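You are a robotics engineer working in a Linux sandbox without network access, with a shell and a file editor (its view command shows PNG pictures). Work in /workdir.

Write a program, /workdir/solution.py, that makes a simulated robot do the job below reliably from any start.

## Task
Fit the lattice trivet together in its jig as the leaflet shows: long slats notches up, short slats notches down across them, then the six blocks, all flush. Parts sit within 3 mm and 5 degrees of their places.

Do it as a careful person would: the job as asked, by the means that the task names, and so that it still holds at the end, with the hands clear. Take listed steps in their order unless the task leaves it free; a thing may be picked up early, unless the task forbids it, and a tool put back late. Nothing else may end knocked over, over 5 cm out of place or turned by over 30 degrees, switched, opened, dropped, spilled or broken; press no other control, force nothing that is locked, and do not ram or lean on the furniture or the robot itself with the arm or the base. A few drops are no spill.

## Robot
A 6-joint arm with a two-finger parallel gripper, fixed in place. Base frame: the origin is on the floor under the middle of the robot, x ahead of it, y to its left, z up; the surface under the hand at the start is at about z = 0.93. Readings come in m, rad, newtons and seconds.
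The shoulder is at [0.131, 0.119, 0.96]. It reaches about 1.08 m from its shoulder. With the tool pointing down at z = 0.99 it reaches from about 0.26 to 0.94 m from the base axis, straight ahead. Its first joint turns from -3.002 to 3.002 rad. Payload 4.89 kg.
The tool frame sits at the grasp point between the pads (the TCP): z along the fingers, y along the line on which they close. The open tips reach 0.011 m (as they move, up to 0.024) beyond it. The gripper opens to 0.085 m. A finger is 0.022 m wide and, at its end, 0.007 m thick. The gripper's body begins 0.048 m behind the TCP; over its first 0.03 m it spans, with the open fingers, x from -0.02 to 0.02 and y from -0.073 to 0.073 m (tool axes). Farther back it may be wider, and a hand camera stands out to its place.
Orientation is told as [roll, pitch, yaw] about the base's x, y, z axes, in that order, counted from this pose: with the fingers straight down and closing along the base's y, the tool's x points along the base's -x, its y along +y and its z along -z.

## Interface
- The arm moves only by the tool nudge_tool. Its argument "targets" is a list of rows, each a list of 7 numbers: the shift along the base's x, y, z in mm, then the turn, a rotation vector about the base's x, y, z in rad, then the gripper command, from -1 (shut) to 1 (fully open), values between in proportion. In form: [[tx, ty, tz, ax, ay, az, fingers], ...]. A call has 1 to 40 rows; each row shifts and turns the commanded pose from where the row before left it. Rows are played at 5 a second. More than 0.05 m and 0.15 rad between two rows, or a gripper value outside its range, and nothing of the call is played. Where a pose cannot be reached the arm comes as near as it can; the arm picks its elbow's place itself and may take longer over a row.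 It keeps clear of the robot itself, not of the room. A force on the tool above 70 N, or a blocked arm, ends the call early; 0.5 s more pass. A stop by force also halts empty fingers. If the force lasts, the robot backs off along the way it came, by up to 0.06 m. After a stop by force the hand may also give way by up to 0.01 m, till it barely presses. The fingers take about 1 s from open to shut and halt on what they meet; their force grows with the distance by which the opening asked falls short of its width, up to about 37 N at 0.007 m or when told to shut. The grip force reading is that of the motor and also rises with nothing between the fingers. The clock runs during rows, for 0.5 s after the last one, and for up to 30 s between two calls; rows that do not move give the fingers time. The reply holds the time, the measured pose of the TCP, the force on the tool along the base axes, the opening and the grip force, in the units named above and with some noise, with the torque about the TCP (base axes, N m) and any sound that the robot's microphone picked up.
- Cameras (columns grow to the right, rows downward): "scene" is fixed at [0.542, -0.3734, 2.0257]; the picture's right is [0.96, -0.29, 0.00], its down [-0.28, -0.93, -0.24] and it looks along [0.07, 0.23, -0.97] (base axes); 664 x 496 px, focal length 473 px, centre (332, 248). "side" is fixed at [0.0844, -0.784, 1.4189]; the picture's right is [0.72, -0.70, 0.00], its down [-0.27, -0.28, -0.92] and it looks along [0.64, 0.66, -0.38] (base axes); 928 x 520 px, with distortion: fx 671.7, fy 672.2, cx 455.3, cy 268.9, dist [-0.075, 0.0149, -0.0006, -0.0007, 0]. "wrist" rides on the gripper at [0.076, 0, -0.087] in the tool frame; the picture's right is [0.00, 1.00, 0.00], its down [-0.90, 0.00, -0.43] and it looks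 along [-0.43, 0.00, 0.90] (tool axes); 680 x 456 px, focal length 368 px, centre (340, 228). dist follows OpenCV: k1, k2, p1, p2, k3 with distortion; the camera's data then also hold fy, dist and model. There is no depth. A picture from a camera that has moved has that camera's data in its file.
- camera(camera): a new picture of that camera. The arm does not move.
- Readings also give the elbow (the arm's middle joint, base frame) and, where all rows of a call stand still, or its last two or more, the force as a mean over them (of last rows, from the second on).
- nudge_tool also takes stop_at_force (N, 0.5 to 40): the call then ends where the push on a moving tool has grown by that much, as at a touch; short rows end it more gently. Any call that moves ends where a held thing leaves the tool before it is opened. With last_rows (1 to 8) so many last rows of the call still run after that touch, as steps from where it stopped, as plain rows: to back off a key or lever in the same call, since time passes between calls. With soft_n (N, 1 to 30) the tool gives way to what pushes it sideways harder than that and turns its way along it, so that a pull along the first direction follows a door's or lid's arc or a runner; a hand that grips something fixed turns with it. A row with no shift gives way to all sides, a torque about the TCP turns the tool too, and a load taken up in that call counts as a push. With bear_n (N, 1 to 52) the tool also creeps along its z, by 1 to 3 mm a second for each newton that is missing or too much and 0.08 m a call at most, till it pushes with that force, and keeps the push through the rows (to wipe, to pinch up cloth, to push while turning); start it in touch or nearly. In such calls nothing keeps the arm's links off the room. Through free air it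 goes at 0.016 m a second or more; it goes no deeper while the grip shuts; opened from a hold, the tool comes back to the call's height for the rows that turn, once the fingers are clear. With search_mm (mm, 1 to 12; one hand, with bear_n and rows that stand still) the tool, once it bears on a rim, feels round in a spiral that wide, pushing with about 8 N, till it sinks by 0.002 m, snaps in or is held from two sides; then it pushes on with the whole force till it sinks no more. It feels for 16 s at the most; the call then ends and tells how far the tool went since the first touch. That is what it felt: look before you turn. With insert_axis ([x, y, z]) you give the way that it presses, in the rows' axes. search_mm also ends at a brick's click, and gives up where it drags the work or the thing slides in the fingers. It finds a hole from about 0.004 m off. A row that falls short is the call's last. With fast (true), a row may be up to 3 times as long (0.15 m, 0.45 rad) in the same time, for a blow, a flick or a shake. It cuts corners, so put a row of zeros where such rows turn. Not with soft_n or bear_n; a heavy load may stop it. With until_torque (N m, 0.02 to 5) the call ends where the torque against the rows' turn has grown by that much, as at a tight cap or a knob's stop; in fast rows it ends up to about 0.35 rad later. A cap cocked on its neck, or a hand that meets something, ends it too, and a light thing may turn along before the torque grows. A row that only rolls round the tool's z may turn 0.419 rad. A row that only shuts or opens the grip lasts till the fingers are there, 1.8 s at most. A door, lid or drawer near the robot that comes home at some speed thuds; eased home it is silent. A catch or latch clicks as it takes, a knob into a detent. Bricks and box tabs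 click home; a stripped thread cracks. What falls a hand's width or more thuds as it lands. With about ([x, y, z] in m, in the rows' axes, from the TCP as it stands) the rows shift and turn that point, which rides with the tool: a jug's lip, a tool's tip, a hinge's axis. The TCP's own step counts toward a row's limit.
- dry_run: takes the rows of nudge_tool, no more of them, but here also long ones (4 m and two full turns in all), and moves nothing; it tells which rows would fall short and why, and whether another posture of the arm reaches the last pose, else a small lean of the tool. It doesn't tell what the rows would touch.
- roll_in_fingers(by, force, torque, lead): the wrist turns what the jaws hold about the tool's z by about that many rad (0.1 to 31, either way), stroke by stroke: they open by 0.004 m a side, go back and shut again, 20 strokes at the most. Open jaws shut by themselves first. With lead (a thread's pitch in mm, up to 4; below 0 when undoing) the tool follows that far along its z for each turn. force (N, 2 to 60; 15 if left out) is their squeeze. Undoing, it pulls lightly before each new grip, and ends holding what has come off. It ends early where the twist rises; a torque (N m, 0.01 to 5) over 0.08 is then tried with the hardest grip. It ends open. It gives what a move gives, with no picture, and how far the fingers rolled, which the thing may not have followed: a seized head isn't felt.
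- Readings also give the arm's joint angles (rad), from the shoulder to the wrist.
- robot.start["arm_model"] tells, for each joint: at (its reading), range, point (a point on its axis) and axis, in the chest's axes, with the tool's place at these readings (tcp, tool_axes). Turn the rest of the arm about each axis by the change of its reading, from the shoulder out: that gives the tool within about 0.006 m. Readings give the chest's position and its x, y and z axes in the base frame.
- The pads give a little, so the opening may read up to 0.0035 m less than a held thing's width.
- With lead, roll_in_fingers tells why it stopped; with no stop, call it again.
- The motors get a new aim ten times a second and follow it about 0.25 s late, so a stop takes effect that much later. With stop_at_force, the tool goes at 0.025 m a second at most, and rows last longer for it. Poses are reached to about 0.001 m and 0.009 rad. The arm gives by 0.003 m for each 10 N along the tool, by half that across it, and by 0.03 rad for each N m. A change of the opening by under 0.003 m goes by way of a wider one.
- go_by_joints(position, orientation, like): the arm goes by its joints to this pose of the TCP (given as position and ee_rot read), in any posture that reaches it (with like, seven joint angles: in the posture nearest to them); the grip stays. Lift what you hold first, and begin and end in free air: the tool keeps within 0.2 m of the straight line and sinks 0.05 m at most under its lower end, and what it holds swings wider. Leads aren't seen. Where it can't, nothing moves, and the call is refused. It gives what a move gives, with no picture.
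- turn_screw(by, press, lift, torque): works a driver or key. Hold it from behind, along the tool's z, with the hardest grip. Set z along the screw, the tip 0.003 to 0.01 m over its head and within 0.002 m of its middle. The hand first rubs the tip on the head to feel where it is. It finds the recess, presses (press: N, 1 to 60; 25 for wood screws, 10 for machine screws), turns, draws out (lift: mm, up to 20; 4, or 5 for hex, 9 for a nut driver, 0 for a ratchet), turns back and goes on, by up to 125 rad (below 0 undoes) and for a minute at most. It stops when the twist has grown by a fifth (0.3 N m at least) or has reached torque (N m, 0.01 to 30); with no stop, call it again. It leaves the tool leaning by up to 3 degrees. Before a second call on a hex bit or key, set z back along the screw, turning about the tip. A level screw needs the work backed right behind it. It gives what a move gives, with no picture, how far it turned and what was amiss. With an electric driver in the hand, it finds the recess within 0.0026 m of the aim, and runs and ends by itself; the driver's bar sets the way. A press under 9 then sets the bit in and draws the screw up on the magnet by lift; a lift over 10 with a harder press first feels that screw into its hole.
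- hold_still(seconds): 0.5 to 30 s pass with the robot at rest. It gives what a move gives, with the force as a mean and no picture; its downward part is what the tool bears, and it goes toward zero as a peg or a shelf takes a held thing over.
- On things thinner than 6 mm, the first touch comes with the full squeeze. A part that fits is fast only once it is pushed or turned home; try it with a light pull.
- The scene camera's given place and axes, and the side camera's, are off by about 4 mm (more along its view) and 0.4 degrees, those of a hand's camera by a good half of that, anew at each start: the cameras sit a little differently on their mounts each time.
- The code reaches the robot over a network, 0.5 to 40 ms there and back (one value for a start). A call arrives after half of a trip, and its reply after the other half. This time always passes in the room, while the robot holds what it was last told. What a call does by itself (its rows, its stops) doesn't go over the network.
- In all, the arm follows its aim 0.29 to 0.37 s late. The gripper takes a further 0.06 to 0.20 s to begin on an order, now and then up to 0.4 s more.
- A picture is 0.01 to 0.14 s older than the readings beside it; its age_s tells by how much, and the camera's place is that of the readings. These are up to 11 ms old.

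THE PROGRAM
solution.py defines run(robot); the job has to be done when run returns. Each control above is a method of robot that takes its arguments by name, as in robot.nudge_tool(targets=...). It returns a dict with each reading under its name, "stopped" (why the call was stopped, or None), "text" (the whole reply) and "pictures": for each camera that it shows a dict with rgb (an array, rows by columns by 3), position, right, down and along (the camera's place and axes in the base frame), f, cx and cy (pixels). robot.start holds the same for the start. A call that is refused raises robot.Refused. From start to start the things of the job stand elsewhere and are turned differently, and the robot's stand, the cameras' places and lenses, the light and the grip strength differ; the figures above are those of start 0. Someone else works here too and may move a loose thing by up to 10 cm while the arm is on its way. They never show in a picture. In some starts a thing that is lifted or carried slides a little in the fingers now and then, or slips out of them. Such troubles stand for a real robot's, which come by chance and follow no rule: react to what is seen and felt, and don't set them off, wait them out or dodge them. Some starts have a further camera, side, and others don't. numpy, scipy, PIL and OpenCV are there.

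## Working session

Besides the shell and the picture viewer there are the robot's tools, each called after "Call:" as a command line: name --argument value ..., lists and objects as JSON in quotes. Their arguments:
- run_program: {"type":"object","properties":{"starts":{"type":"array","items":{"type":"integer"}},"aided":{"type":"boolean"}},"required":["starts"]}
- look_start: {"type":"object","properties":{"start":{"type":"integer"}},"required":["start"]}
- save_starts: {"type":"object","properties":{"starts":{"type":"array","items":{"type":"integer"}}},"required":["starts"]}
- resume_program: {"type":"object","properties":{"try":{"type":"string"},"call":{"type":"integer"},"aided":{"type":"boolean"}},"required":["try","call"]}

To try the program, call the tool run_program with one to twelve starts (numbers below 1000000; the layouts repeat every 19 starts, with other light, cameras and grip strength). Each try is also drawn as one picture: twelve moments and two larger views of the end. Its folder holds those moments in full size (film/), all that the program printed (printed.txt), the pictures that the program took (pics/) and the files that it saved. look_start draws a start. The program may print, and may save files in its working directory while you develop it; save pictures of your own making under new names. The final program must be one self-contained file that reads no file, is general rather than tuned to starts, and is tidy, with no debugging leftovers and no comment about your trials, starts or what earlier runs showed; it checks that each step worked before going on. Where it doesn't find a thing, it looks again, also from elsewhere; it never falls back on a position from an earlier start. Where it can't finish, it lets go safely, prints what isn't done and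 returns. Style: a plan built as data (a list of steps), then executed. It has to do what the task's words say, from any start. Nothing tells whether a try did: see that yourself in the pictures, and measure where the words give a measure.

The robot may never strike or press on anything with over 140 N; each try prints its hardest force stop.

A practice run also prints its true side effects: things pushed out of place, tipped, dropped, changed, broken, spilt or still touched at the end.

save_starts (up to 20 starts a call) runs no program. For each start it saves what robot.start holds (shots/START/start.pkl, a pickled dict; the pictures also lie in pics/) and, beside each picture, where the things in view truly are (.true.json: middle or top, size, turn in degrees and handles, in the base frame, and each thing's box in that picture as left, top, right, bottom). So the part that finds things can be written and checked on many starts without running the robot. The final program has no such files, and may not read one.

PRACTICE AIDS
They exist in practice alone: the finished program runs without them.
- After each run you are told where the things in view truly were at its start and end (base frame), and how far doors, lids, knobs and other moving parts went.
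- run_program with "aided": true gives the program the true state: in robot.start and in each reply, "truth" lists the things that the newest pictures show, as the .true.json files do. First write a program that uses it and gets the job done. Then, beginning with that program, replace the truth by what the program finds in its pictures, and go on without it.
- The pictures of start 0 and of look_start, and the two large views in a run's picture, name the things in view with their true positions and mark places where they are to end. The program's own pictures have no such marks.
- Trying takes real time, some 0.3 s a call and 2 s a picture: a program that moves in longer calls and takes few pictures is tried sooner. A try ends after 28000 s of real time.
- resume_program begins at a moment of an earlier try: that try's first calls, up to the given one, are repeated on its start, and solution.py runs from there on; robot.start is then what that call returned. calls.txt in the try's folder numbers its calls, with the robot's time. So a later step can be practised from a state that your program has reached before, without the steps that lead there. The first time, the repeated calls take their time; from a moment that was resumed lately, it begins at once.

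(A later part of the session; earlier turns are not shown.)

```bash
cd /workdir && cat dev/p3_fit.py dev/p4_find.py
```

```text
# ---------------------------------------------------------------- fitting shapes to pictures

# Colours as (log R/G, log G/B), counted from the mat's colour, and their common spread.
TINTS = {"mat": (0.0, 0.0), "table": (0.19, 0.065), "maple": (0.20, 0.20), "walnut": (0.345, 0.15),
         "padauk": (0.83, 0.28), "jig": (0.305, 0.28)}
TINT_SPREAD = np.array([[0.62, 0.78], [-0.78, 0.62]]) / [[0.045], [0.025]]


def tint_of(rgb):
    return -np.diff(np.log(rgb + 6.0), axis=-1)


class Body:
    """A shape of one wood at a pose."""

    def __init__(self, shape, wood, pose):
        self.shape, self.wood, self.pose = shape, wood, pose

    def at(self, pose):
        return Body(self.shape, self.wood, pose)

    @property
    def place(self):
        return self.pose[:3, 3]

    @property
    def corners(self):
        return carry(self.pose, self.shape.corners)


def gap(body, others, far):
    """The distance from the body to the nearest of the others, up to far; below 0 where they overlap."""
    for pair in ((body, other) for other in others):
        for one, other in (pair, pair[::-1]):
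            points = carry(inverse(other.pose) @ one.pose, one.shape.probes)
            low, high = other.shape.hull + max(far, 0) * np.array([[-1], [1]])
            points = points[((points > low) & (points < high)).all(1), None]
            out = np.maximum(other.shape.boxes[:, 0] - points, points - other.shape.boxes[:, 1])
            far = (np.linalg.norm(out.clip(0), axis=2) + out.max(2).clip(max=0)).min(initial=far)
    return far


def clear(body, obstacles, margin):
    return all(gap(body, [other], margin) >= margin for other in obstacles)


class Lens:
    """The wrist camera: where it sits on the tool, how it projects, how it sees the mat's colour."""

    def __init__(self, picture, tool):
        axes = np.array([picture["right"], picture["down"], picture["along"]]).T
        camera = frame(1000 * np.array(picture["position"]), Rotation.from_matrix(axes).as_matrix())
        self.mount = self.given = inverse(tool) @ camera
        self.focal, self.centre = picture["f"], np.array([picture["cx"], picture["cy"]]) - 0.5
        self.mat_tint = np.zeros(2)


def sample(image, pixels):
    pixels = pixels.astype(np.float32)
    return cv2.remap(image, pixels[..., 0], pixels[..., 1], cv2.INTER_LINEAR,
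                     borderMode=cv2.BORDER_REPLICATE)


class View:
    """A wrist picture with the tool's pose at that moment."""

    def __init__(self, lens, rgb, tool, opening):
        self.lens, self.tool = lens, tool
        self.image = cv2.GaussianBlur(rgb.astype(np.float32), (0, 0), 0.7)
        self.free = np.zeros(rgb.shape[:2], np.uint8)
        self.free[3:-3, 3:-3] = 1
        self.blank(self.free, finger_boxes(opening), tool)

    @property
    def camera(self):
        return self.tool @ self.lens.mount

    @cached_property
    def woods(self):
        """For each material, how likely it is at each pixel."""
        tint = ((tint_of(self.image) - self.lens.mat_tint) @ TINT_SPREAD.T).astype(np.float32)
        means = (np.array(list(TINTS.values())) @ TINT_SPREAD.T).astype(np.float32)
        fits = np.tensordot(means, tint, (1, 2)) - (means ** 2).sum(1)[:, None, None] / 2
        odds = np.exp(fits - fits.max(0))
        return dict(zip(TINTS, odds / odds.sum(0)))

    def project(self, points):
        local = carry(inverse(self.camera), points)
        return local[..., :2] / np.maximum(local[..., 2:], 5.0) * self.lens.focal + self.lens.centre

    def blank(self, image, boxes, pose):
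        """Clears the image where the boxes at that pose appear."""
        for box in boxes:
            corners = carry(pose, np.array(list(product(*(box + [[-0.7], [0.7]]).T))))
            cv2.fillConvexPoly(image, cv2.convexHull(self.project(corners).round().astype(np.int32)), 0)

    def shows(self, pixels):
        column, row = np.clip(pixels + 0.5, 0, np.array(self.free.shape[::-1]) - 1).astype(int).T
        return self.free[row, column].T > 0


def hidden(points, eye, bodies, slack):
    """Which of the points are covered by one of the bodies, shrunk by the slack, seen from the eye."""
    covered = np.zeros(len(points), bool)
    for body in bodies:
        back = inverse(body.pose)
        start = carry(back, points)[:, None]
        ray = carry(back, eye) - start + 1e-9
        index = np.arange(len(points))
        for boxes in (body.shape.hull[None], body.shape.boxes):
            a = (boxes[:, 0] + slack - start[index]) / ray[index]
            b = (boxes[:, 1] - slack - start[index]) / ray[index]
            enter, leave = np.minimum(a, b).max(2), np.maximum(a, b).min(2)
            index = index[((leave > enter) & (leave > 0)).any(1)]
        covered[index] = True
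    return covered


Edges = namedtuple("Edges", "points pixels normals outline groups")


def visible_edges(body, view, others=()):
    """The edge points that the view shows: in the body's frame, in the picture, and their normals."""
    shape, eye = body.shape, view.camera[:3, 3]
    toward = carry(inverse(body.pose), eye) - shape.points
    first, second, bevel = ((toward * normal).sum(1, keepdims=True) > 0
                            for normal in (shape.first, shape.second, shape.first + shape.second))
    points = shape.points - shape.bevels * np.where(first == bevel, shape.first, shape.second)
    outline = (first != second)[:, 0]
    pixels = view.project(carry(body.pose, points))
    keep = np.flatnonzero((outline | (first & (shape.bevels == 0))[:, 0]) & view.shows(pixels))
    for bodies, slack in (([body], 0.05), (others, 0.8)):
        keep = keep[~hidden(carry(body.pose, shape.points[keep]), eye, bodies, slack)]
    along, outward = (view.project(carry(body.pose, points[keep] + way[keep])) - pixels[keep]
                      for way in (shape.ways, shape.first + shape.second))
    normals = unit(along[:, ::-1] * [1, -1])
    normals *= np.where((normals * outward).sum(1, keepdims=True) < 0, -1, 1)
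    return Edges(points[keep], pixels[keep], normals, outline[keep], shape.groups[keep])


def profiles(image, edges, offsets):
    """The picture across each edge point, averaged a little along the edge."""
    line = edges.pixels[:, None] + offsets[:, None] * edges.normals[:, None]
    along = (edges.normals[:, ::-1] * [1, -1])[:, None]
    return sum(sample(image, line + k * along) for k in (-1.5, 0, 1.5)) / 3


def edge_offsets(view, edges, reach, wood=None):
    """How far out (px) the picture's edge lies at each point, and how clear it is (0 to 1).

    With a wood it looks for the end of that wood's colour, else for any step in colour.
    """
    offsets = np.arange(-reach - 1.5, reach + 1.6, 0.5)
    if wood:
        values = profiles(view.woods[wood], edges, offsets)
        slope = (values[:, :-2] - values[:, 2:]) * edges.outline[:, None] / 0.12
    else:
        values = profiles(view.image, edges, offsets)
        slope = np.linalg.norm(values[:, 2:] - values[:, :-2], axis=2)
        slope /= 3.0 + 0.03 * values.mean((1, 2))[:, None]
    before, peak, after, offsets = slope[:, :-2], slope[:, 1:-1], slope[:, 2:], offsets[2:-2]
    height = np.where((peak >= before) & (peak > after), peak, 0)
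    best = (np.minimum(height, 1 + 0.3 * height) * np.exp(-0.7 * (offsets / reach) ** 2)).argmax(1)
    before, peak, after, height = (a[np.arange(len(best)), best] for a in (before, peak, after, height))
    found = offsets[best] + 0.25 * (before - after) / np.minimum(before - 2 * peak + after, -1e-6)
    return np.where(height > 0, found, 0), np.clip(2 * height - 1, 0, 1)


def edge_terms(body, view, others, reach, wood=None):
    """Offsets and weights of the edge points, and how they change with the body and the mount."""
    edges = visible_edges(body, view, others)
    if not len(edges.points):
        return np.zeros(0), np.zeros(0), np.zeros((0, 6)), np.zeros((0, 6))
    offsets, weights = edge_offsets(view, edges, reach, wood)
    camera, points = view.camera, carry(body.pose, edges.points)
    local = carry(inverse(camera), points)
    slope = np.c_[edges.normals, -(edges.normals * local[:, :2]).sum(1) / local[:, 2]]
    slope = slope * view.lens.focal / local[:, 2:] @ camera[:3, :3].T
    by_mount = [-v @ view.tool[:3, :3] for v in (slope, np.cross(points - camera[:3, 3], slope))]
    return offsets, weights, np.c_[slope, np.cross(points - body.place, slope)], np.hstack(by_mount)


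def robust_step(slopes, offsets, weights, scale, prior, drift):
    """The step that best explains the offsets, outliers aside, under a Gaussian prior."""
    step = np.zeros(len(prior))
    for widening in (4, 2, 1, 1, 1):
        weight = weights / (1 + ((offsets - slopes @ step) / (widening * scale)) ** 2) ** 2
        weighted = slopes.T * weight / (2 * scale + 0.5) ** 2
        step = np.linalg.solve(weighted @ slopes + prior, weighted @ offsets - prior @ drift)
    return step


def leeway(shift, spin, axes=np.eye(3)):
    """A prior on a pose, from its spreads (mm, rad) along and about the given axes."""
    both = np.kron(np.eye(2), axes)
    return both @ np.diag(np.r_[np.ones(3) * shift, np.ones(3) * spin] ** -2.0) @ both.T


def fit(body, views, prior, others=(), rough=(), fine=(3, 2, 1.5, 1.5)):
    """The body moved so that its edges lie on those in the views; rough rounds go by colour."""
    start = body.pose
    for reach, wood in [(r, body.wood) for r in rough] + [(r, None) for r in fine]:
        terms = [edge_terms(body, view, others, reach, wood)[:3] for view in views]
        offsets, weights, slopes = map(np.concatenate, zip(*terms))
        step = robust_step(slopes, offsets, weights, reach / 3, prior, step_between(start, body.pose))
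        body = body.at(stepped(body.pose, step))
    return body


def agreement(body, views, others=()):
    """How well the views bear the body out (0 to 1), by its edges and by its colour within them.

    For a part each group of edges counts alike, and a poor one weighs most.
    """
    sums, counts = np.zeros(5), np.zeros(5)
    for view in views:
        edges = visible_edges(body, view, others)
        if len(edges.points):
            offsets, clearness = edge_offsets(view, edges, 2.5)
            inside = profiles(view.woods[body.wood], edges, np.array([-3.0]))[:, 0]
            marks = clearness * np.exp(-0.5 * (offsets / 0.8) ** 2) * (0.2 + 0.8 * inside)
            sums += np.bincount(edges.groups, marks, 5)
            counts += np.bincount(edges.groups, minlength=5)
    overall = sums.sum() / (counts.sum() + 8)
    if body.shape is JIG:
        return overall
    return 1 / np.mean(1 / ((sums + 4 * overall) / (counts + 4) + 1e-3))


def top_colour(body, views, others):
    """The share of a part's top, as far as the views show it, that has the colour of its wood."""
    shape, shares = body.shape, [[1.0]]
    inward = shape.points - 3.5 * (shape.first + shape.second) * [1, 1, 0]
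    points = carry(body.pose, inward[np.isclose(inward[:, 2], PART_HEIGHT / 2)])
    for view in views:
        pixels = view.project(points)
        shown = view.shows(pixels) & ~hidden(points, view.camera[:3, 3], others, 0.8)
        shares.append(sample(view.woods[body.wood], pixels[None])[0, shown])
    return np.concatenate(shares).mean()


def calibrate(lens, bodies, views, reaches, grounds=()):
    """Fits the camera's mount together with the bodies, each of which is seen from many sides."""
    size = 6 * len(bodies) + 6
    spread = [leeway(4.0, 0.01)] + [leeway(10.0, 0.1)] * len(bodies)
    prior = block_diag(*spread)
    for reach in reaches:
        rows = []
        for (k, body), view in product(enumerate(bodies, 1), views):
            others = [other for other in (*bodies, *grounds) if other is not body]
            offsets, weights, by_body, by_mount = edge_terms(body, view, others, reach)
            slopes = np.zeros((len(offsets), size))
            slopes[:, :6], slopes[:, 6 * k:6 * k + 6] = by_mount, by_body
            rows.append((slopes, offsets, weights))
        drift = np.r_[step_between(lens.given, lens.mount), np.zeros(size - 6)]
        steps = robust_step(*map(np.concatenate, zip(*rows)), reach / 3, prior, drift).reshape(-1, 6)
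        lens.mount = stepped(lens.mount, steps[0])
        for body, step in zip(bodies, steps[1:]):
            body.pose = stepped(body.pose, step)


# ---------------------------------------------------------------- finding things

SURE, LIKELY = 0.72, 0.45       # agreements: no need to try further; good enough to act on
TABLE_GUESS = 930.0


def level_grid(centre, half, step):
    """A level square of points; rows go along the base's x and columns along its y."""
    ticks = np.arange(-half, half + step / 2, step)
    return centre + ticks[:, None, None] * X + ticks[None, :, None] * Y


def chart(views, woods, grid, known=()):
    """How much the grid's points look like one of the woods, by the views that face them best.

    Pixels that a known body of such a wood accounts for are left out.
    """
    total, weight = np.zeros(grid.shape[:2]), np.full(grid.shape[:2], 1e-4)
    for view in views:
        image, pixels = sum(view.woods[wood] for wood in woods), view.project(grid)
        for body in known:
            if body.wood in woods:
                view.blank(image, body.shape.boxes, body.pose)
        facing = unit(view.camera[:3, 3] - grid)[..., 2] ** 6 * view.shows(pixels)
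        total += facing * sample(image, pixels)
        weight += facing
    return (total / weight).astype(np.float32)


def rectangles(image, grid, size, count, yaws, margin=10.0):
    """The places and yaws at which the chart looks most like a rectangle of that size."""
    step = grid[1, 0, 0] - grid[0, 0, 0]
    spots = level_grid(np.zeros(3), step * np.ceil((np.hypot(*size) / 2 + 3 * margin) / step), step)
    marks = []
    for yaw in yaws:
        out = abs(spots @ turn(yaw * Z))[..., :2] - np.array(size) / 2
        ring = (out.max(2) > 0.7 * margin) & (out.max(2) < 1.7 * margin)
        ends = ring & (out[..., 1] < 0)
        kernel = sum(share * zone / zone.sum() for share, zone in
                     ((1.0, out.max(2) <= 0), (-0.6, ring), (-0.4, ends)))
        marks.append(cv2.filter2D(image, -1, kernel.astype(np.float32), borderType=cv2.BORDER_CONSTANT))
    best, which = np.max(marks, 0), np.argmax(marks, 0)
    found = []
    while len(found) < count and best.max() > 0.15:
        peak = np.unravel_index(best.argmax(), best.shape)
        pose = frame(grid[peak], turn(yaws[which[peak]] * Z))
        found.append(pose)
        best[(abs(carry(inverse(pose), grid)[..., :2]) < np.array(size) / 2 + margin).all(2)] = 0
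    return found


def mat_in_scene(picture):
    """The mat's pose from the fixed camera, where it is the one greenish field on the table."""
    grid = level_grid(np.array([800.0, 0.0, TABLE_GUESS + MAT_HEIGHT / 2]), 850, 5.0)
    local = (grid - 1000 * np.array(picture["position"])) @ np.array(
        [picture["right"], picture["down"], picture["along"]]).T
    pixels = local[..., :2] / local[..., 2:] * picture["f"] + [picture["cx"], picture["cy"]]
    inside = ((pixels > 0) & (pixels < picture["rgb"].shape[1::-1])).all(2)
    green = tint_of(sample(picture["rgb"].astype(np.float32), pixels)) @ [-0.75, 0.25]
    usual = np.median(green[inside & (abs(grid[..., 0] - 800) < 300)])
    image = (np.clip((green - usual) / 0.12, 0, 1) * inside).astype(np.float32)
    found = rectangles(image, grid, MAT.size[:2], 1, np.radians(np.arange(-12, 13, 2)), 25.0)
    return Body(MAT, "mat", found[0]) if found else None


def mat_tint(mat, views):
    """The mat's colour as the wrist camera sees it."""
    spots = carry(mat.pose, level_grid(np.zeros(3), 0.45, 0.02) * MAT.size)
    tints = np.concatenate([tint_of(sample(view.image, view.project(spots)))[view.shows(view.project(spots))]
                            for view in views])
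    return np.median(tints[np.linalg.norm(tints - np.median(tints, 0), axis=1) < 0.08], 0)


def fit_mat(mat, views, others):
    top = frame(MAT_HEIGHT / 2 * Z)
    field = Body(MAT_FIELD, "mat", mat.pose @ top)
    field = fit(field, views, leeway(15.0, [0.001, 0.001, 0.05]), others, rough=(25, 20, 12, 6, 4))
    return mat.at(frame(field.place - top[:3, 3], turn(heading(field.pose[:3, 0]) * Z)))


def attitudes(shape):
    """The ways in which a thing may lie, the likelier ones first."""
    if shape is JIG:
        return [[np.eye(3)]]
    if shape is BLOCK:
        yaws = [turn(a * Z) for a in np.radians(np.arange(0, 180, 30))]
        slopes = [turn(0.5 * turn(a * Z) @ X) for a in np.radians(np.arange(0, 360, 60))]
        return [yaws[:3], [yaw @ turn(QUARTER * X) for yaw in yaws],
                [slope @ yaw for slope in slopes for yaw in yaws[:3]]]
    rolls = [turn(k * QUARTER * X) for k in (0, 2, 1, 3)]
    return [rolls, [turn(pitch * Y) @ roll for pitch in (-0.16, 0.16) for roll in rolls]]


def merit(body, views, others):
    """The body's agreement with the views, marked down if it floats over the others or sinks into one."""
    unrest = abs(gap(body, others, 4.0)) if others else 0.0
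    return agreement(body, views, others) * np.interp(unrest, (1.5, 4.0), (1.0, 0.7))


def best_fit(guesses, views, others, prior, keep=3):
    """Of several guesses at one thing, the merit and the body of that which fits the views best."""
    rough = [fit(guess, views, prior, others, rough=(14, 10, 7, 5), fine=(3,)) for guess in guesses]
    rough.sort(key=lambda body: -merit(body, views, others))
    fine = [fit(body, views, prior, others, fine=(4, 3, 2, 1.5, 1.5)) for body in rough[:keep]]
    return max(((merit(body, views, others), body) for body in fine), key=lambda pair: pair[0])


def facing_views(views, place, count=5):
    """Those views that have the place in the picture, the nearest first."""
    views = [view for view in views if view.shows(view.project(place[None]))[0]]
    return sorted(views, key=lambda view: np.linalg.norm(view.camera[:3, 3] - place))[:count]


def identify(body, views, others):
    """Tries the body as it is, then all other ways in which it may lie about there."""
    views, best = facing_views(views, body.place), (0.0, body)
    level = frame(body.place, turn(heading(body.pose[:3, 0]) * Z))
    groups = [[body.at(level @ frame(axes=axes)) for axes in group] for group in attitudes(body.shape)]
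    groups[0].append(body)
    for guesses in groups:
        if views and best[0] < SURE:
            best = max(best, best_fit(guesses, views, others, leeway(10.0, 0.2)), key=lambda pair: pair[0])
    return best


def coincide(body, other):
    """Whether a good share of the body lies within the other."""
    points = carry(inverse(other.pose) @ body.pose, body.shape.points)
    return ((points > other.shape.hull[0] - 1) & (points < other.shape.hull[1] + 1)).all(1).mean() > 0.3


def search(shape, wood, count, views, grids, known, grounds, least=LIKELY):
    """Up to count things of one kind that lie about the grids and are none of the known ones."""
    found = []
    yaws = np.array([0.0, QUARTER]) if shape is BLOCK else np.radians(np.arange(0, 180, 4))
    for grid in grids:
        if len(found) < count:
            image = chart(views, list(TINTS)[2:] if shape is JIG else [wood], grid, known + found)
            for pose in rectangles(image, grid, shape.size[:2], count + 3, yaws):
                if len(found) < count:
                    mark, body = identify(Body(shape, wood, pose), views, known + found + grounds)
                    if mark > least and not any(coincide(body, other) for other in known + found):
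                        found.append(body)
    return found
```

```bash
cd /workdir && cat dev/p5_plan.py
```

```text
# ---------------------------------------------------------------- planning grips

Grip = namedtuple("Grip", "pose width")         # the tool in the part's frame; the width between the pads
Take = namedtuple("Take", "part grip tool opening")
PAD = np.array(list(product(range(-11, 12, 2), (0, -2, -4))))       # points on the end of a pad
TOOTH = 27.0                                    # the length of a slat's tooth, and of a block


def hand_at(tool, opening):
    return Body(hand_shape(round(opening)), None, tool)


def squared_up(axes, limit=np.pi):
    """The axes turned so that the steepest stands upright, if that takes less than the limit."""
    steepest = abs(axes[2]).argmax()
    up = axes[:, steepest] * np.sign(axes[2, steepest])
    angle = angle_between(up, Z)
    return turn(unit(np.cross(up, Z)) * angle) @ axes if angle < limit else axes


def tidied(part):
    """The part with a tilt within the error of the fit taken out, and a block's top named so."""
    axes = part.pose[:3, :3]
    if part.shape is BLOCK:
        axes = squared_up(axes if axes[2, 2] > 0 else axes @ turn(np.pi * X), 0.12)
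    return part.at(frame(part.place, squared_up(axes, 0.025)))


def grip_at(shape, tip, approach, closing):
    """The grip whose fingertips come along approach up to the point tip of the part."""
    width = TOOTH if abs(closing[0]) > 0.5 else abs(closing) @ shape.size
    axes = np.array([np.cross(closing, approach), closing, approach]).T
    return Grip(frame(tip - tip_depth(width) * approach, axes), width)


def seating_grips(shape):
    """The grips, each with its cost, with which a part can go straight into the jig."""
    closings = (Y, -Y, X, -X) if shape is BLOCK else (Y, -Y)
    spots = {LONG: (20, -20, 60, -60), SHORT: (0, 40, -40), BLOCK: (0,)}[shape]
    depths = (13, 10, 7) if shape is LONG else (10, 7)
    return [(0.5 * i + 0.6 * k, grip_at(shape, spot * np.cross(Z, closing) + (10 - depth) * Z, -Z, closing))
            for closing in closings for i, spot in enumerate(spots) for k, depth in enumerate(depths)]


def tooth_grips(shape):
    """Grips on a tooth of a slat that lies on its side: a corner of each pad dips into a notch."""
    notches, side = (SHORT_ROWS, 1) if shape is LONG else (LONG_ROWS, -1)
    for closing, tooth, face, depth, angle in product((X, -X), np.add(notches[:-1], 20), (Y, -Y),
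                                                      (6.5, 5.0, 3.6), (-QUARTER / 2, QUARTER / 2)):
        approach = turn(angle * X) @ -face
        corner = tooth * X + (6 - depth) * face + side * (depth + 2.7) * Z
        tip = corner + 11 * turn(angle * X) @ np.cross(X, face) * -np.sign(angle)
        yield 2.5 - depth / 4 + abs(tooth) / 200, grip_at(shape, tip, approach, closing)


@lru_cache(maxsize=None)
def shifting_grips(shape):
    """All grips, each with its cost, with which a part can be moved or turned over."""
    grips = [] if shape is BLOCK else list(tooth_grips(shape))
    end = shape.size[0] / 2 - 12
    spots = (0,) if shape is BLOCK else (0, 20, -20, 40, -40, 60, -60, end, -end)
    for closing in np.vstack([np.eye(3), -np.eye(3)])[abs(np.tile(shape.size, 2)) < 40]:
        for angle, spot, depth in product(np.radians(np.arange(0, 360, 7.5)), spots, (4, 1, -0.5, -4, -8)):
            approach = turn(angle * closing) @ np.roll(closing, 1)
            tip = spot * X + depth * approach
            pad = tip + PAD @ [np.cross(closing, approach), approach]
            if (shape.size / 2 - abs(pad)).min(1).max() > 5.0:
                grips.append((abs(spot) / 200 + (4 - depth) / 12, grip_at(shape, tip, approach, closing)))
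    return grips


def symmetries(shape):
    return [frame(axes=turn(k * QUARTER * Z)) for k in range(0, 4, 1 if shape is BLOCK else 2)]


class Bench:
    """What lies where on the table, and how the hand can get at it."""

    def __init__(self, arm):
        self.arm, self.mat, self.jig = arm, None, None
        self.loose, self.seated = [], {}

    @property
    def things(self):
        return [self.jig] * (self.jig is not None) + list(self.seated.values()) + self.loose

    @property
    def grounds(self):
        below = frame(-(MAT_HEIGHT + TABLE.size[2]) / 2 * Z)
        return [self.mat, Body(TABLE, "table", self.mat.pose @ below)]

    def besides(self, part):
        return [thing for thing in self.things if thing is not part]

    def around(self, part):
        return self.grounds + self.besides(part)

    def over_mat(self, points, margin):
        return (abs(carry(inverse(self.mat.pose), points)[..., :2]) < MAT.size[:2] / 2 - margin).all()

    def on_jig(self, points):
        return (abs(carry(inverse(self.jig.pose), points)[..., :2]) < JIG.size[:2] / 2).all(-1)

    def awkwardness(self, tool):
        """A cost for the tool's pose: least with the fingers down and the camera toward the robot."""
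        return 2 * angle_between(tool[:3, 2], -Z) ** 2 + 0.25 * self.arm.wrist(tool)[1] ** 2

    def workable(self, tool):
        """Whether the arm gets there, with its wrist well off the table and, when leant, over the mat."""
        joints, twist = self.arm.wrist(tool)
        over = joints - self.mat.place
        lean = angle_between(tool[:3, 2], -Z)
        inside = over[:, 0].max() < 150 and abs(over[0, 1]) < 340 and np.hypot(*joints[0, :2]) > 380
        return (self.arm.spare_reach(tool) >= 0 and abs(twist) < 2.6 and over[:, 2].min() > 110
                and abs(yaw_and_lean(tool)[0]) < 2.8 and (lean < 0.35 or inside and lean < 1.0))

    def take_with(self, part, grip, slack, margin):
        """How to take the part with this grip, or None. The tool may lean off it by the slack."""
        exact = part.pose @ grip.pose
        tool = self.arm.leant(exact, carry(exact, tip_depth(grip.width) * Z))
        if (angle_between(tool[:3, 2], exact[:3, 2]) > slack or not self.workable(tool)
                or not clear(hand_at(tool, grip.width), self.around(part), margin)):
            return None
        rooms = {opening: min(gap(hand_at(tool @ frame(-back * Z), opening), self.around(None), 6.0)
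                              for back in (0, 12, 30))
                 for opening in grip.width + np.array([18, 12, 8, 6])}
        opening = max(rooms, key=rooms.get)
        return Take(part, grip, tool, opening) if rooms[opening] >= margin else None

    def seating_take(self, parts, margin):
        """The easiest way to take one of the parts so that it can go straight into the jig."""
        options = [(cost + self.awkwardness(part.pose @ grip.pose), part, grip)
                   for part in parts if part.pose[2, 2] > 0.8 for cost, grip in seating_grips(part.shape)]
        options.sort(key=lambda option: option[0])
        return next(filter(None, (self.take_with(part, grip, 0.09, margin) for _, part, grip in options)), None)

    def free_spots(self, part):
        """Places on the mat and on the table before it, those with most room and in easy reach first."""
        spots = level_grid(self.mat.place - 100 * X, 300, 30.0).reshape(-1, 3)
        spots = spots[(abs(spots[:, 0] - self.mat.place[0] + 90) < 200)]
        near = np.vstack([carry(thing.pose, thing.shape.points[::5]) for thing in self.besides(part)])
        room = np.linalg.norm(spots[:, None, :2] - near[:, :2], axis=2).min(1)
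        room[self.on_jig(spots)] = 0
        cost = (abs(np.hypot(*spots[:, :2].T) - 650) + np.linalg.norm(spots - part.place, axis=1) / 4
                - 3 * np.minimum(room, 110))
        return [spots[k] for k in cost.argsort() if room[k] > 45]

    def resting_pose(self, take, held, axes, next_grip=None):
        """A free place to set the held part down with those axes at some yaw, or None."""
        part, tool_in_part, others = take.part, inverse(held), self.besides(take.part)
        grips = [tool_in_part] + ([] if next_grip is None else [next_grip.pose])
        for spot in self.free_spots(part)[:60]:
            poses = [frame(spot, turn(yaw * Z) @ axes) for yaw in np.radians(np.arange(0, 360, 15))]
            for pose in sorted(poses, key=lambda p: sum(self.awkwardness(p @ grip) for grip in grips)):
                ground = self.grounds[0 if self.over_mat(part.at(pose).corners, 12.0) else 1]
                body = part.at(shifted(pose, (ground.corners[:, 2].max() - part.at(pose).corners[:, 2].min()) * Z))
                if (all(self.workable(body.pose @ grip) for grip in grips)
                        and (body.corners[:, 0] > self.mat.place[0] - 370).all()
                        and clear(body, others + [self.mat] * (ground is not self.mat), 25.0)
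                        and clear(hand_at(body.pose @ tool_in_part, take.opening), others + [self.mat], 1.5)):
                    return body.pose
        return None

    def shifting_take(self, part, margin):
        """How to take the part and how to set it down, so that it gets nearer to a seating grip.

        Best it ends upright. A slat that can't is stood on end, to be taken from another side.
        Failing that, the part only moves to a place with more room.
        """
        lying = squared_up(part.pose[:3, :3])
        aims = [[np.eye(3)] + [turn(np.pi * X)] * (part.shape is BLOCK)]
        if part.shape is not BLOCK and abs(lying[2, 0]) < 0.5:
            aims.append([turn(QUARTER * Y), turn(-QUARTER * Y)])
        grips = [(cost, grip) for cost, grip in shifting_grips(part.shape)
                 if (part.pose @ grip.pose)[2, 2] < -0.54]
        for group, slack in [(group, 0.05) for group in aims] + [([lying], 0.3)]:
            options = []
            for axes, (cost, grip) in product(group, grips):
                standing, set_down = abs(axes[2, 0]) > 0.5 and part.shape is not BLOCK, frame(axes=axes) @ grip.pose
                high = carry(set_down, tip_depth(grip.width) * Z)[2] > part.shape.size[0] / 2 - 20
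                if set_down[2, 2] < -0.54 and (high or not standing):
                    cost += self.awkwardness(part.pose @ grip.pose) + 2 * np.arccos(-set_down[2, 2].clip(-1)) ** 2
                    options.append((cost, axes, standing, grip))
            tries = 0
            for _, axes, standing, grip in sorted(options, key=lambda o: o[0]):
                floor = Body(TABLE, None, frame((carry(frame(axes=axes), part.shape.corners)[:, 2].min() - 20) * Z))
                take = (clear(hand_at(frame(axes=axes) @ grip.pose, grip.width), [floor], 2.0)
                        and self.take_with(part, grip, slack, margin))
                if take:
                    up = axes[2, 0] * X
                    second = grip_at(part.shape, (part.shape.size[0] / 2 - 12) * up, -unit(up + Z),
                                     np.cross(up, Z)) if standing else None
                    if self.resting_pose(take, inverse(grip.pose), axes, second) is not None:
                        return take, axes, second
                    tries += 1
                    if tries > 3:
                        break
        return None

    def plan_take(self, parts):
        """How to take one of the parts, with the axes and the next grip if it has to be set down again."""
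        plans = chain(((self.seating_take(parts, margin), None, None) for margin in (3.5, 1.8)),
                      (self.shifting_take(part, margin) for margin in (1.8, 0.6) for part in parts))
        plan = next((plan for plan in plans if plan and plan[0]), None)
        if plan is None:
            raise Trouble("no way to take the part was found" if parts else "the part was not found")
        return plan
```

```bash
cd /workdir && cat dev/p6_job.py
```

```text
# ---------------------------------------------------------------- the job

Step = namedtuple("Step", "name shape wood x y")        # x and y: the part's place in the jig

PLAN = ([Step("long slat", LONG, "walnut", 0, y) for y in (-60, 60)]
        + [Step("long slat", LONG, "maple", 0, y) for y in (-20, 20)]
        + [Step("short slat", SHORT, "walnut", x, 0) for x in (-80, 80)]
        + [Step("short slat", SHORT, "maple", x, 0) for x in (-40, 40, 0)]
        + [Step("block", BLOCK, "padauk", x, y) for x in (-60, 60) for y in (-40, 40)]
        + [Step("block", BLOCK, "walnut", x, 0) for x in (-20, 20)])

# The heights above its seat at which a part's way gets narrow, and the level in it that has to fit.
MOUTHS = {LONG: [JIG_RAIL], SHORT: [PART_HEIGHT, PART_HEIGHT / 2], BLOCK: [PART_HEIGHT]}
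WAIST = {LONG: -7.0, SHORT: 3.0, BLOCK: -7.0}

SURVEY = [(x, y) for k, x in enumerate((-230, -60, 100)) for y in (-380, -140, 100, 320)[::(-1) ** k]]
JIG_LOOKS = [(1.5, 0, 0), (0.6, 0.3, -0.1), (0, 0, 0.15), (0, 0, -0.4), (-0.6, -0.3, -0.1), (-1.5, 0, 0)]
PRESENT = 0.6                   # the share of a seat that shows its part's colour when the part is there
ATTEMPTS = 16


def label(step):
    return f"{step.wood} {step.name} at ({step.x}, {step.y})"


def suits(part, step):
    return part.shape is step.shape and part.wood == step.wood


class Job(Bench):
    """Looks, takes and seats the parts."""

    def __init__(self, robot):
        super().__init__(Arm(robot))
        self.robot, self.lens = robot, Lens(robot.start["pictures"]["wrist"], self.arm.pose)
        self.take = self.held = None            # what is in the hand, and its pose in the tool's frame
        self.begun = set()                      # steps whose part may have got into its seat
        self.calibrated, self.surveys = False, 0

    # ---- going and looking

    def travel(self, goal):
        """Goes up, over everything on the table, and down to the goal."""
        ceiling = 25 + max(body.corners[:, 2].max() for body in self.things + [self.mat])
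        load = np.vstack(hand_shape(round(self.arm.opening)).probes[::7])
        if self.take:
            load = np.vstack([load, carry(self.held, self.take.part.shape.corners)])

        def raised(pose):
            return shifted(pose, max(0.0, ceiling - carry(pose, load)[:, 2].min()) * Z)

        start = raised(self.arm.aim)
        self.arm.go(start, *map(raised, self.arm.line(start, raised(goal), 34.0)), goal)

    def look(self):
        """A wrist picture. What is in the hand is measured anew and then left out of the picture."""
        picture = self.robot.camera(camera="wrist")["pictures"]["wrist"]
        view = View(self.lens, picture["rgb"], self.arm.pose, self.arm.opening)
        if self.take:
            self.measure_held(view)
            view.blank(view.free, self.take.part.shape.boxes, view.tool @ self.held)
        return view

    def look_at(self, place, distance, yaw=0.0, roll=0.0, pitch=0.0):
        """A picture from that far, with the place in its upper half, clear of the fingers."""
        axes = tool_pose(place, yaw, (roll, pitch))[:3, :3]
        spot = carry(self.lens.mount, distance * unit(np.array([0.0, -0.2, 1.0])))
        self.travel(self.arm.leant(frame(place - axes @ spot, axes), place))
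        return self.look()

    def find_mat(self):
        """Finds the mat with the fixed camera; if it fails, again with the arm out of the way."""
        picture, home = self.robot.start["pictures"]["scene"], self.arm.aim
        for side in (-200, 200, None):
            self.mat = mat_in_scene(picture)
            if self.mat:
                return
            if side:
                self.arm.go(tool_pose([400, side, home[2, 3]]))
                picture = self.robot.camera(camera="scene")["pictures"]["scene"]
        raise Trouble("the mat was not found")

    def grid(self, height, step):
        return level_grid(self.mat.place + [-100, -50, MAT_HEIGHT / 2 + height], 640, step)

    def survey(self):
        """Looks over the whole table, each time from other places, and finds everything anew."""
        if self.mat is None:
            self.find_mat()
        change = (0, 1, -1)[self.surveys % 3]
        self.surveys += 1
        views = [self.look_at(self.mat.place + [x - 30 * abs(change), y - 30 * abs(change), 0], 340,
                              0.3 * change, y / 1000) for x, y in SURVEY]
        if not self.calibrated:
            self.lens.mat_tint = mat_tint(self.mat, views)
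        views += self.find_jig(views, 0.15 * change)
        if not self.calibrated:
            self.mat = fit_mat(self.mat, views, [self.jig])
        self.find_parts(views)
        present = {step: body for step, body in self.seated.items()
                   if top_colour(body, facing_views(views, body.place), self.besides(body)) > PRESENT}
        if len(present) < len(self.seated):
            self.seated = present
            self.find_parts(views)
        if not self.calibrated:
            calibrate(self.lens, self.things, views, (3, 3, 2, 2, 1.5, 1.5), self.grounds)
            self.mat, self.calibrated = fit_mat(self.mat, views, self.things), True
            self.move_jig(frame(self.jig.place, squared_up(self.jig.pose[:3, :3], 0.015)))
        self.loose = [tidied(part) for part in self.loose]

    def find_jig(self, views, yaw):
        """Finds the jig in the views, then looks at it from all round. Returns these close views."""
        if self.jig is None or not self.jig_in_place(views):
            found = search(JIG, "jig", 1, views, [self.grid(20, 4.0)], [], [], 0.25)
            if not found:
                raise Trouble("the jig was not found")
            if self.jig is None:
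                self.jig = found[0]
            poses = [found[0].pose @ flip for flip in symmetries(JIG)]
            self.move_jig(max(poses, key=lambda pose: pose[:3, 0] @ self.jig.pose[:3, 0]))
        close = [self.look_at(self.jig.place, 270, look[0] + yaw, *look[1:]) for look in JIG_LOOKS]
        if not self.calibrated:
            calibrate(self.lens, [self.jig], views + close, (10, 8, 6, 4, 3, 2, 1.5))
        if not self.jig_in_place(close):
            raise Trouble("the jig was not where it had been seen")
        return close

    def jig_in_place(self, views, covers=()):
        """Whether the views show the jig where it was. A small shift that they show well is taken over."""
        others = [*self.seated.values(), *covers]
        jig = fit(self.jig, views, leeway([4, 4, 0.2], [0.001, 0.001, 0.03]), others, fine=(6, 4, 3, 2, 1.5))
        shift = np.linalg.norm(jig.corners - self.jig.corners, axis=1).max()
        mark = agreement(jig, views, others)
        if shift > 0.8 and mark > 0.56 and len(views) > 1:
            self.move_jig(jig.pose)
            return True
        return shift < 2.0 and mark > 0.4

    def move_jig(self, pose):
        move = pose @ inverse(self.jig.pose)
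        self.jig = self.jig.at(pose)
        self.seated = {step: body.at(move @ body.pose) for step, body in self.seated.items()}

    def find_parts(self, views):
        """Finds the parts that are still to go in, the larger first, since a piece of one looks like a smaller."""
        self.loose = []
        wanted = Counter((step.shape, step.wood) for step in PLAN if step not in self.seated)
        grids = [self.grid(5, 3.0)] + [level_grid(self.jig.place + z * Z, 260, 3.0) for z in (12, 30)]
        for (shape, wood), count in wanted.items():
            self.loose += search(shape, wood, count, views, grids, self.things, self.grounds)

    # ---- taking a part and setting it down

    def inspect(self, take):
        """Looks at the part from two places, the last just before the grip. Returns it as seen."""
        self.arm.set_opening(take.opening)
        before, part = take.tool @ frame(-55 * Z), take.part
        aside = take.tool[:3, 1] * np.sign((self.mat.place - 300 * X - part.place) @ take.tool[:3, 1])
        views = []
        for pose in (shifted(before, 50 * Z + 90 * aside), before):
            self.travel(pose)
            views.append(self.look())
        others = self.around(part)
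        mark, seen = identify(part, views, others)
        if mark < LIKELY or agreement(seen, views[1:], others) < 0.3:
            raise Trouble("the part is no longer where it was seen")
        self.loose[self.loose.index(part)] = seen = tidied(seen)
        return seen

    def pick_up(self, take):
        arm, way = self.arm, take.tool[:3, 2]
        if np.linalg.norm(step_between(arm.aim, shifted(take.tool, -55 * way)) * [1, 1, 1, 99, 99, 99]) > 15:
            self.travel(shifted(take.tool, -55 * way))
        arm.set_opening(take.opening)
        arm.settle(shifted(take.tool, -24 * way), 0.0)
        if arm.feel(take.tool[:3, 3] - arm.pose[:3, 3], 5.0, 2.5):
            arm.feel(-40 * way, 10.0, 5.0)
            raise Trouble("the fingers met something on their way to the part")
        arm.set_opening(0)
        if abs(arm.opening - take.grip.width) > 3.5:
            found = arm.opening
            arm.set_opening(max(take.opening, found + 6))
            arm.feel(-40 * way, 10.0, 5.0)
            raise Trouble(f"the fingers closed to {found:.0f} mm instead of {take.grip.width:.0f} mm")
        planned = inverse(take.grip.pose)
        offset = step_between(planned, inverse(arm.pose) @ take.part.pose)
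        self.take, self.held = take, stepped(planned, offset * [1, 0, 1, 0, 1, 0])
        self.loose.remove(take.part)
        if arm.feel(20 * Z, 8.0, 4.0):
            raise Trouble("the part did not come up with the fingers")

    @property
    def holding(self):
        return self.take is not None and self.arm.opening > self.take.grip.width - 4

    def check_grip(self):
        if not self.holding:
            raise Trouble("the fingers are empty")

    def measure_held(self, view):
        """Finds how the part sits in the fingers; it may have slid or swung between the pads."""
        self.check_grip()
        part, tool = self.take.part, view.tool
        prior = leeway([6, 0.3, 6], [0.005, 0.15, 0.005], tool[:3, :3])
        body = fit(part.at(tool @ self.held), [view], prior, fine=(5, 3, 2, 1.5, 1.5))
        best = (agreement(body, [view]), body)
        if best[0] < SURE:
            pads = frame((tip_depth(self.arm.opening) - 5) * Z)
            guesses = [part.at(tool @ pads @ frame([x, 0, z], turn(pitch * Y)) @ inverse(pads) @ self.held)
                       for x, z, pitch in product((0, -6, 6), (0, 5), (0, -0.1, 0.1, -0.25, 0.25))]
            other = best_fit(guesses, [view], (), prior)
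            best = other if other[0] > best[0] + 0.04 else best
        if best[0] > 0.3:
            self.held = inverse(tool) @ best[1].pose
        return best[0]

    def let_go(self, opening, way):
        """Opens the fingers and draws them back against that way."""
        self.take = None
        self.arm.set_opening(opening)
        self.arm.go(shifted(self.arm.aim, -12 * way), step=3.0)
        self.arm.go(shifted(self.arm.aim, -30 * way), step=10.0)

    def set_down(self, axes, next_grip=None):
        """Sets the held part down with the given axes but for the yaw; lacking a place, back as it lay."""
        take, pose = self.take, self.resting_pose(self.take, self.held, axes, next_grip)
        pose = take.part.pose if pose is None else pose
        self.travel(shifted(pose @ inverse(self.held), 40 * Z))
        self.look()
        tool = pose @ inverse(self.held)
        self.arm.settle(shifted(tool, 28 * Z), 0.0)
        self.loose.append(take.part.at(pose))
        if self.arm.feel(-22 * Z, 4.0, 3.0):
            raise Trouble("the part met something on its way down")
        self.arm.feel((tool[2, 3] - 3 - self.arm.pose[2, 3]) * Z, 2.5, 0.8)
        self.let_go(take.opening, self.arm.pose[:3, 2])

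    # ---- seating a part

    def seat_of(self, step):
        return self.jig.pose @ frame([step.x, step.y, PART_HEIGHT / 2], turn(QUARTER * (step.shape is SHORT) * Z))

    def goal_of(self, step):
        """The held part's pose in its seat, in the one of its like turns that suits the arm best."""
        return min((self.seat_of(step) @ flip for flip in symmetries(step.shape)),
                   key=lambda pose: self.awkwardness(pose @ inverse(self.held)))

    def lower(self, step, aside):
        """Lowers the held part into its seat, as far as the fingers have room. Returns whether it went in."""
        arm, shape, up = self.arm, step.shape, self.jig.pose[:3, 2]
        top = MOUTHS[shape][0] + 2.5
        high = shifted(self.goal_of(step), aside + top * up)
        tool = arm.leant(high @ inverse(self.held), carry(high, WAIST[shape] * Z),
                         None if shape is BLOCK else high[:3, 0])
        home = shifted(tool, -top * up)

        def height():
            return (arm.pose - home)[:3, 3] @ up

        lowest = next((z for z in np.arange(0.0, top, 1.0) if clear(
            hand_at(shifted(home, z * up), self.take.grip.width + 8), self.things, 1.0)), top)
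        arm.go(shifted(tool, 12 * up), step=10.0)
        levels = [z + 2.5 for z in MOUTHS[shape]] + [lowest]
        for mouth, start, end in zip(MOUTHS[shape], levels, levels[1:]):
            arm.settle(shifted(home, start * up), shape.size[0] / 2)
            for force in (4.0, 8.0):
                if not arm.feel((max(end, lowest) - height()) * up, force):
                    break
            self.check_grip()
            if height() > max(mouth - 3.5, lowest + 2):
                return False
        return True

    def seat(self, step):
        self.travel(shifted(self.goal_of(step) @ inverse(self.held), 70 * Z))
        if not self.jig_in_place([self.look()]):
            raise Trouble("the jig is no longer where it was seen")
        self.begun.add(step)
        for x, y in ((0, 0), (0, 0), (0.8, 0), (-0.8, 0), (0, 0.8), (0, -0.8)):
            if self.lower(step, self.jig.pose[:3, :3] @ [x, y, 0]):
                return self.let_go(self.take.grip.width + 8, -Z)
            self.arm.go(shifted(self.arm.aim, 30 * Z), step=5.0)
            self.look()
        raise Trouble("the part did not go into its seat")

    def press(self, step, force):
        """Presses the part home with the shut fingers. Returns how far above flush they came to rest.

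        Where the jig juts out over the mat it would tip, so there they only touch the part.
        """
        seat, reach, heights = self.seat_of(step), max(0.0, step.shape.size[0] / 2 - 40), []
        yaw = (heading(seat[:3, 0]) + QUARTER) % np.pi - QUARTER
        self.arm.set_opening(0)
        for x in sorted({-reach, reach}):
            spot = carry(seat, np.array([x, 0, PART_HEIGHT / 2]))
            tool = self.arm.leant(tool_pose(spot + tip_depth(0) * Z, yaw), spot)
            self.travel(shifted(tool, 20 * Z))
            self.arm.settle(shifted(tool, 14 * Z), 0.0)
            firm = self.over_mat(np.array([spot, self.jig.place]), 6.0)
            depth, *touch = (4.0, force, 2.0) if firm else (0.0, 1.2, 0.8)
            self.arm.feel((tool[2, 3] - depth - self.arm.pose[2, 3]) * Z, *touch)
            heights.append(self.arm.pose[2, 3] - tool[2, 3])
            self.arm.go(shifted(self.arm.aim, 20 * Z), step=8.0)
        return max(heights)

    def confirm(self, step):
        """Whether the part is seen in its seat and, pressed home, is felt to be flush."""
        self.seated.pop(step, None)
        body = Body(step.shape, step.wood, self.seat_of(step))
        ahead = heading(body.place) + 0.15 * (self.surveys % 3 - 1)
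        side = np.copysign(0.7, yaw_and_lean(self.arm.aim)[0] - ahead)
        views = [self.look_at(body.place, 235, ahead + yaw) for yaw in (side, -side)]
        if not self.jig_in_place(views, [body]):
            raise Trouble("the jig is no longer where it was seen")
        body = body.at(self.seat_of(step))
        if (top_colour(body, views, [self.jig, *self.seated.values()]) < PRESENT
                or all(self.press(step, force) > 2.2 for force in (8.0, 20.0))):
            return False
        self.seated[step] = body
        self.loose = [part for part in self.loose if not coincide(part, body)]
        return True

    # ---- carrying out the plan

    def advance(self, step):
        """Takes a part for the step and seats it or, if it lies badly, sets it down better.

        What lies loose on the jig is in the way and is taken first.
        """
        if step in self.begun and self.confirm(step):
            return
        parts = [part for part in self.loose if self.on_jig(part.place)]
        parts = parts or [part for part in self.loose if suits(part, step)]
        take, axes, next_grip = self.plan_take([self.inspect(self.plan_take(parts)[0])])
        self.pick_up(take)
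        self.begun.discard(step)
        if axes is not None or not suits(take.part, step):
            return self.set_down(np.eye(3) if axes is None else axes, next_grip)
        self.seat(step)
        if not self.confirm(step):
            raise Trouble("the part is not flush in its seat")

    def free_hand(self):
        """Sets down what the fingers still hold, as it lay, and opens them."""
        if self.holding:
            self.set_down(squared_up(self.take.part.pose[:3, :3]))
        self.take = None
        self.arm.set_opening(max(self.arm.opening, 45))

    def review(self):
        """Looks at the whole trivet once more, and again closely at any part in doubt."""
        views = [self.look_at(self.jig.place, 250, *look) for look in JIG_LOOKS[1:5]]
        for step in PLAN:
            body = self.seated[step]
            others = self.besides(body)
            seen = fit(body, views, leeway([0.25, 0.25, 3], 0.02), others, fine=(5, 4, 3, 2, 1.5))
            sure = agreement(seen, views, others) > LIKELY and abs(seen.corners - body.corners).max() < 2
            if not sure and not self.confirm(step):
                raise Trouble(f"the {label(step)} is no longer flush in its seat")

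    def work(self):
        """Goes through the plan. After any trouble it frees the hand and looks at everything anew."""
        attempts, stale = Counter(), True
        while True:
            step = next((step for step in PLAN if step not in self.seated), None)
            attempts[step] += 1
            if attempts[step] > ATTEMPTS:
                return
            try:
                if stale:
                    self.free_hand()
                    self.survey()
                    stale = False
                elif step:
                    self.advance(step)
                else:
                    return self.review()
            except Trouble as trouble:
                print(f"{label(step) if step else 'last look'}: {trouble}")
                stale = True

    def withdraw(self):
        self.free_hand()
        if self.mat:
            self.travel(tool_pose([max(self.mat.place[0] - 300, 450), self.mat.place[1], self.mat.place[2] + 230]))


def run(robot):
    job = Job(robot)
    try:
        job.work()
        job.withdraw()
    except (Trouble, robot.Refused) as trouble:
        print("Stopped:", trouble)
    missing = [label(step) for step in PLAN if step not in job.seated]
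    print("Not done: " + "; ".join(missing) if missing else "The trivet is complete.")
```

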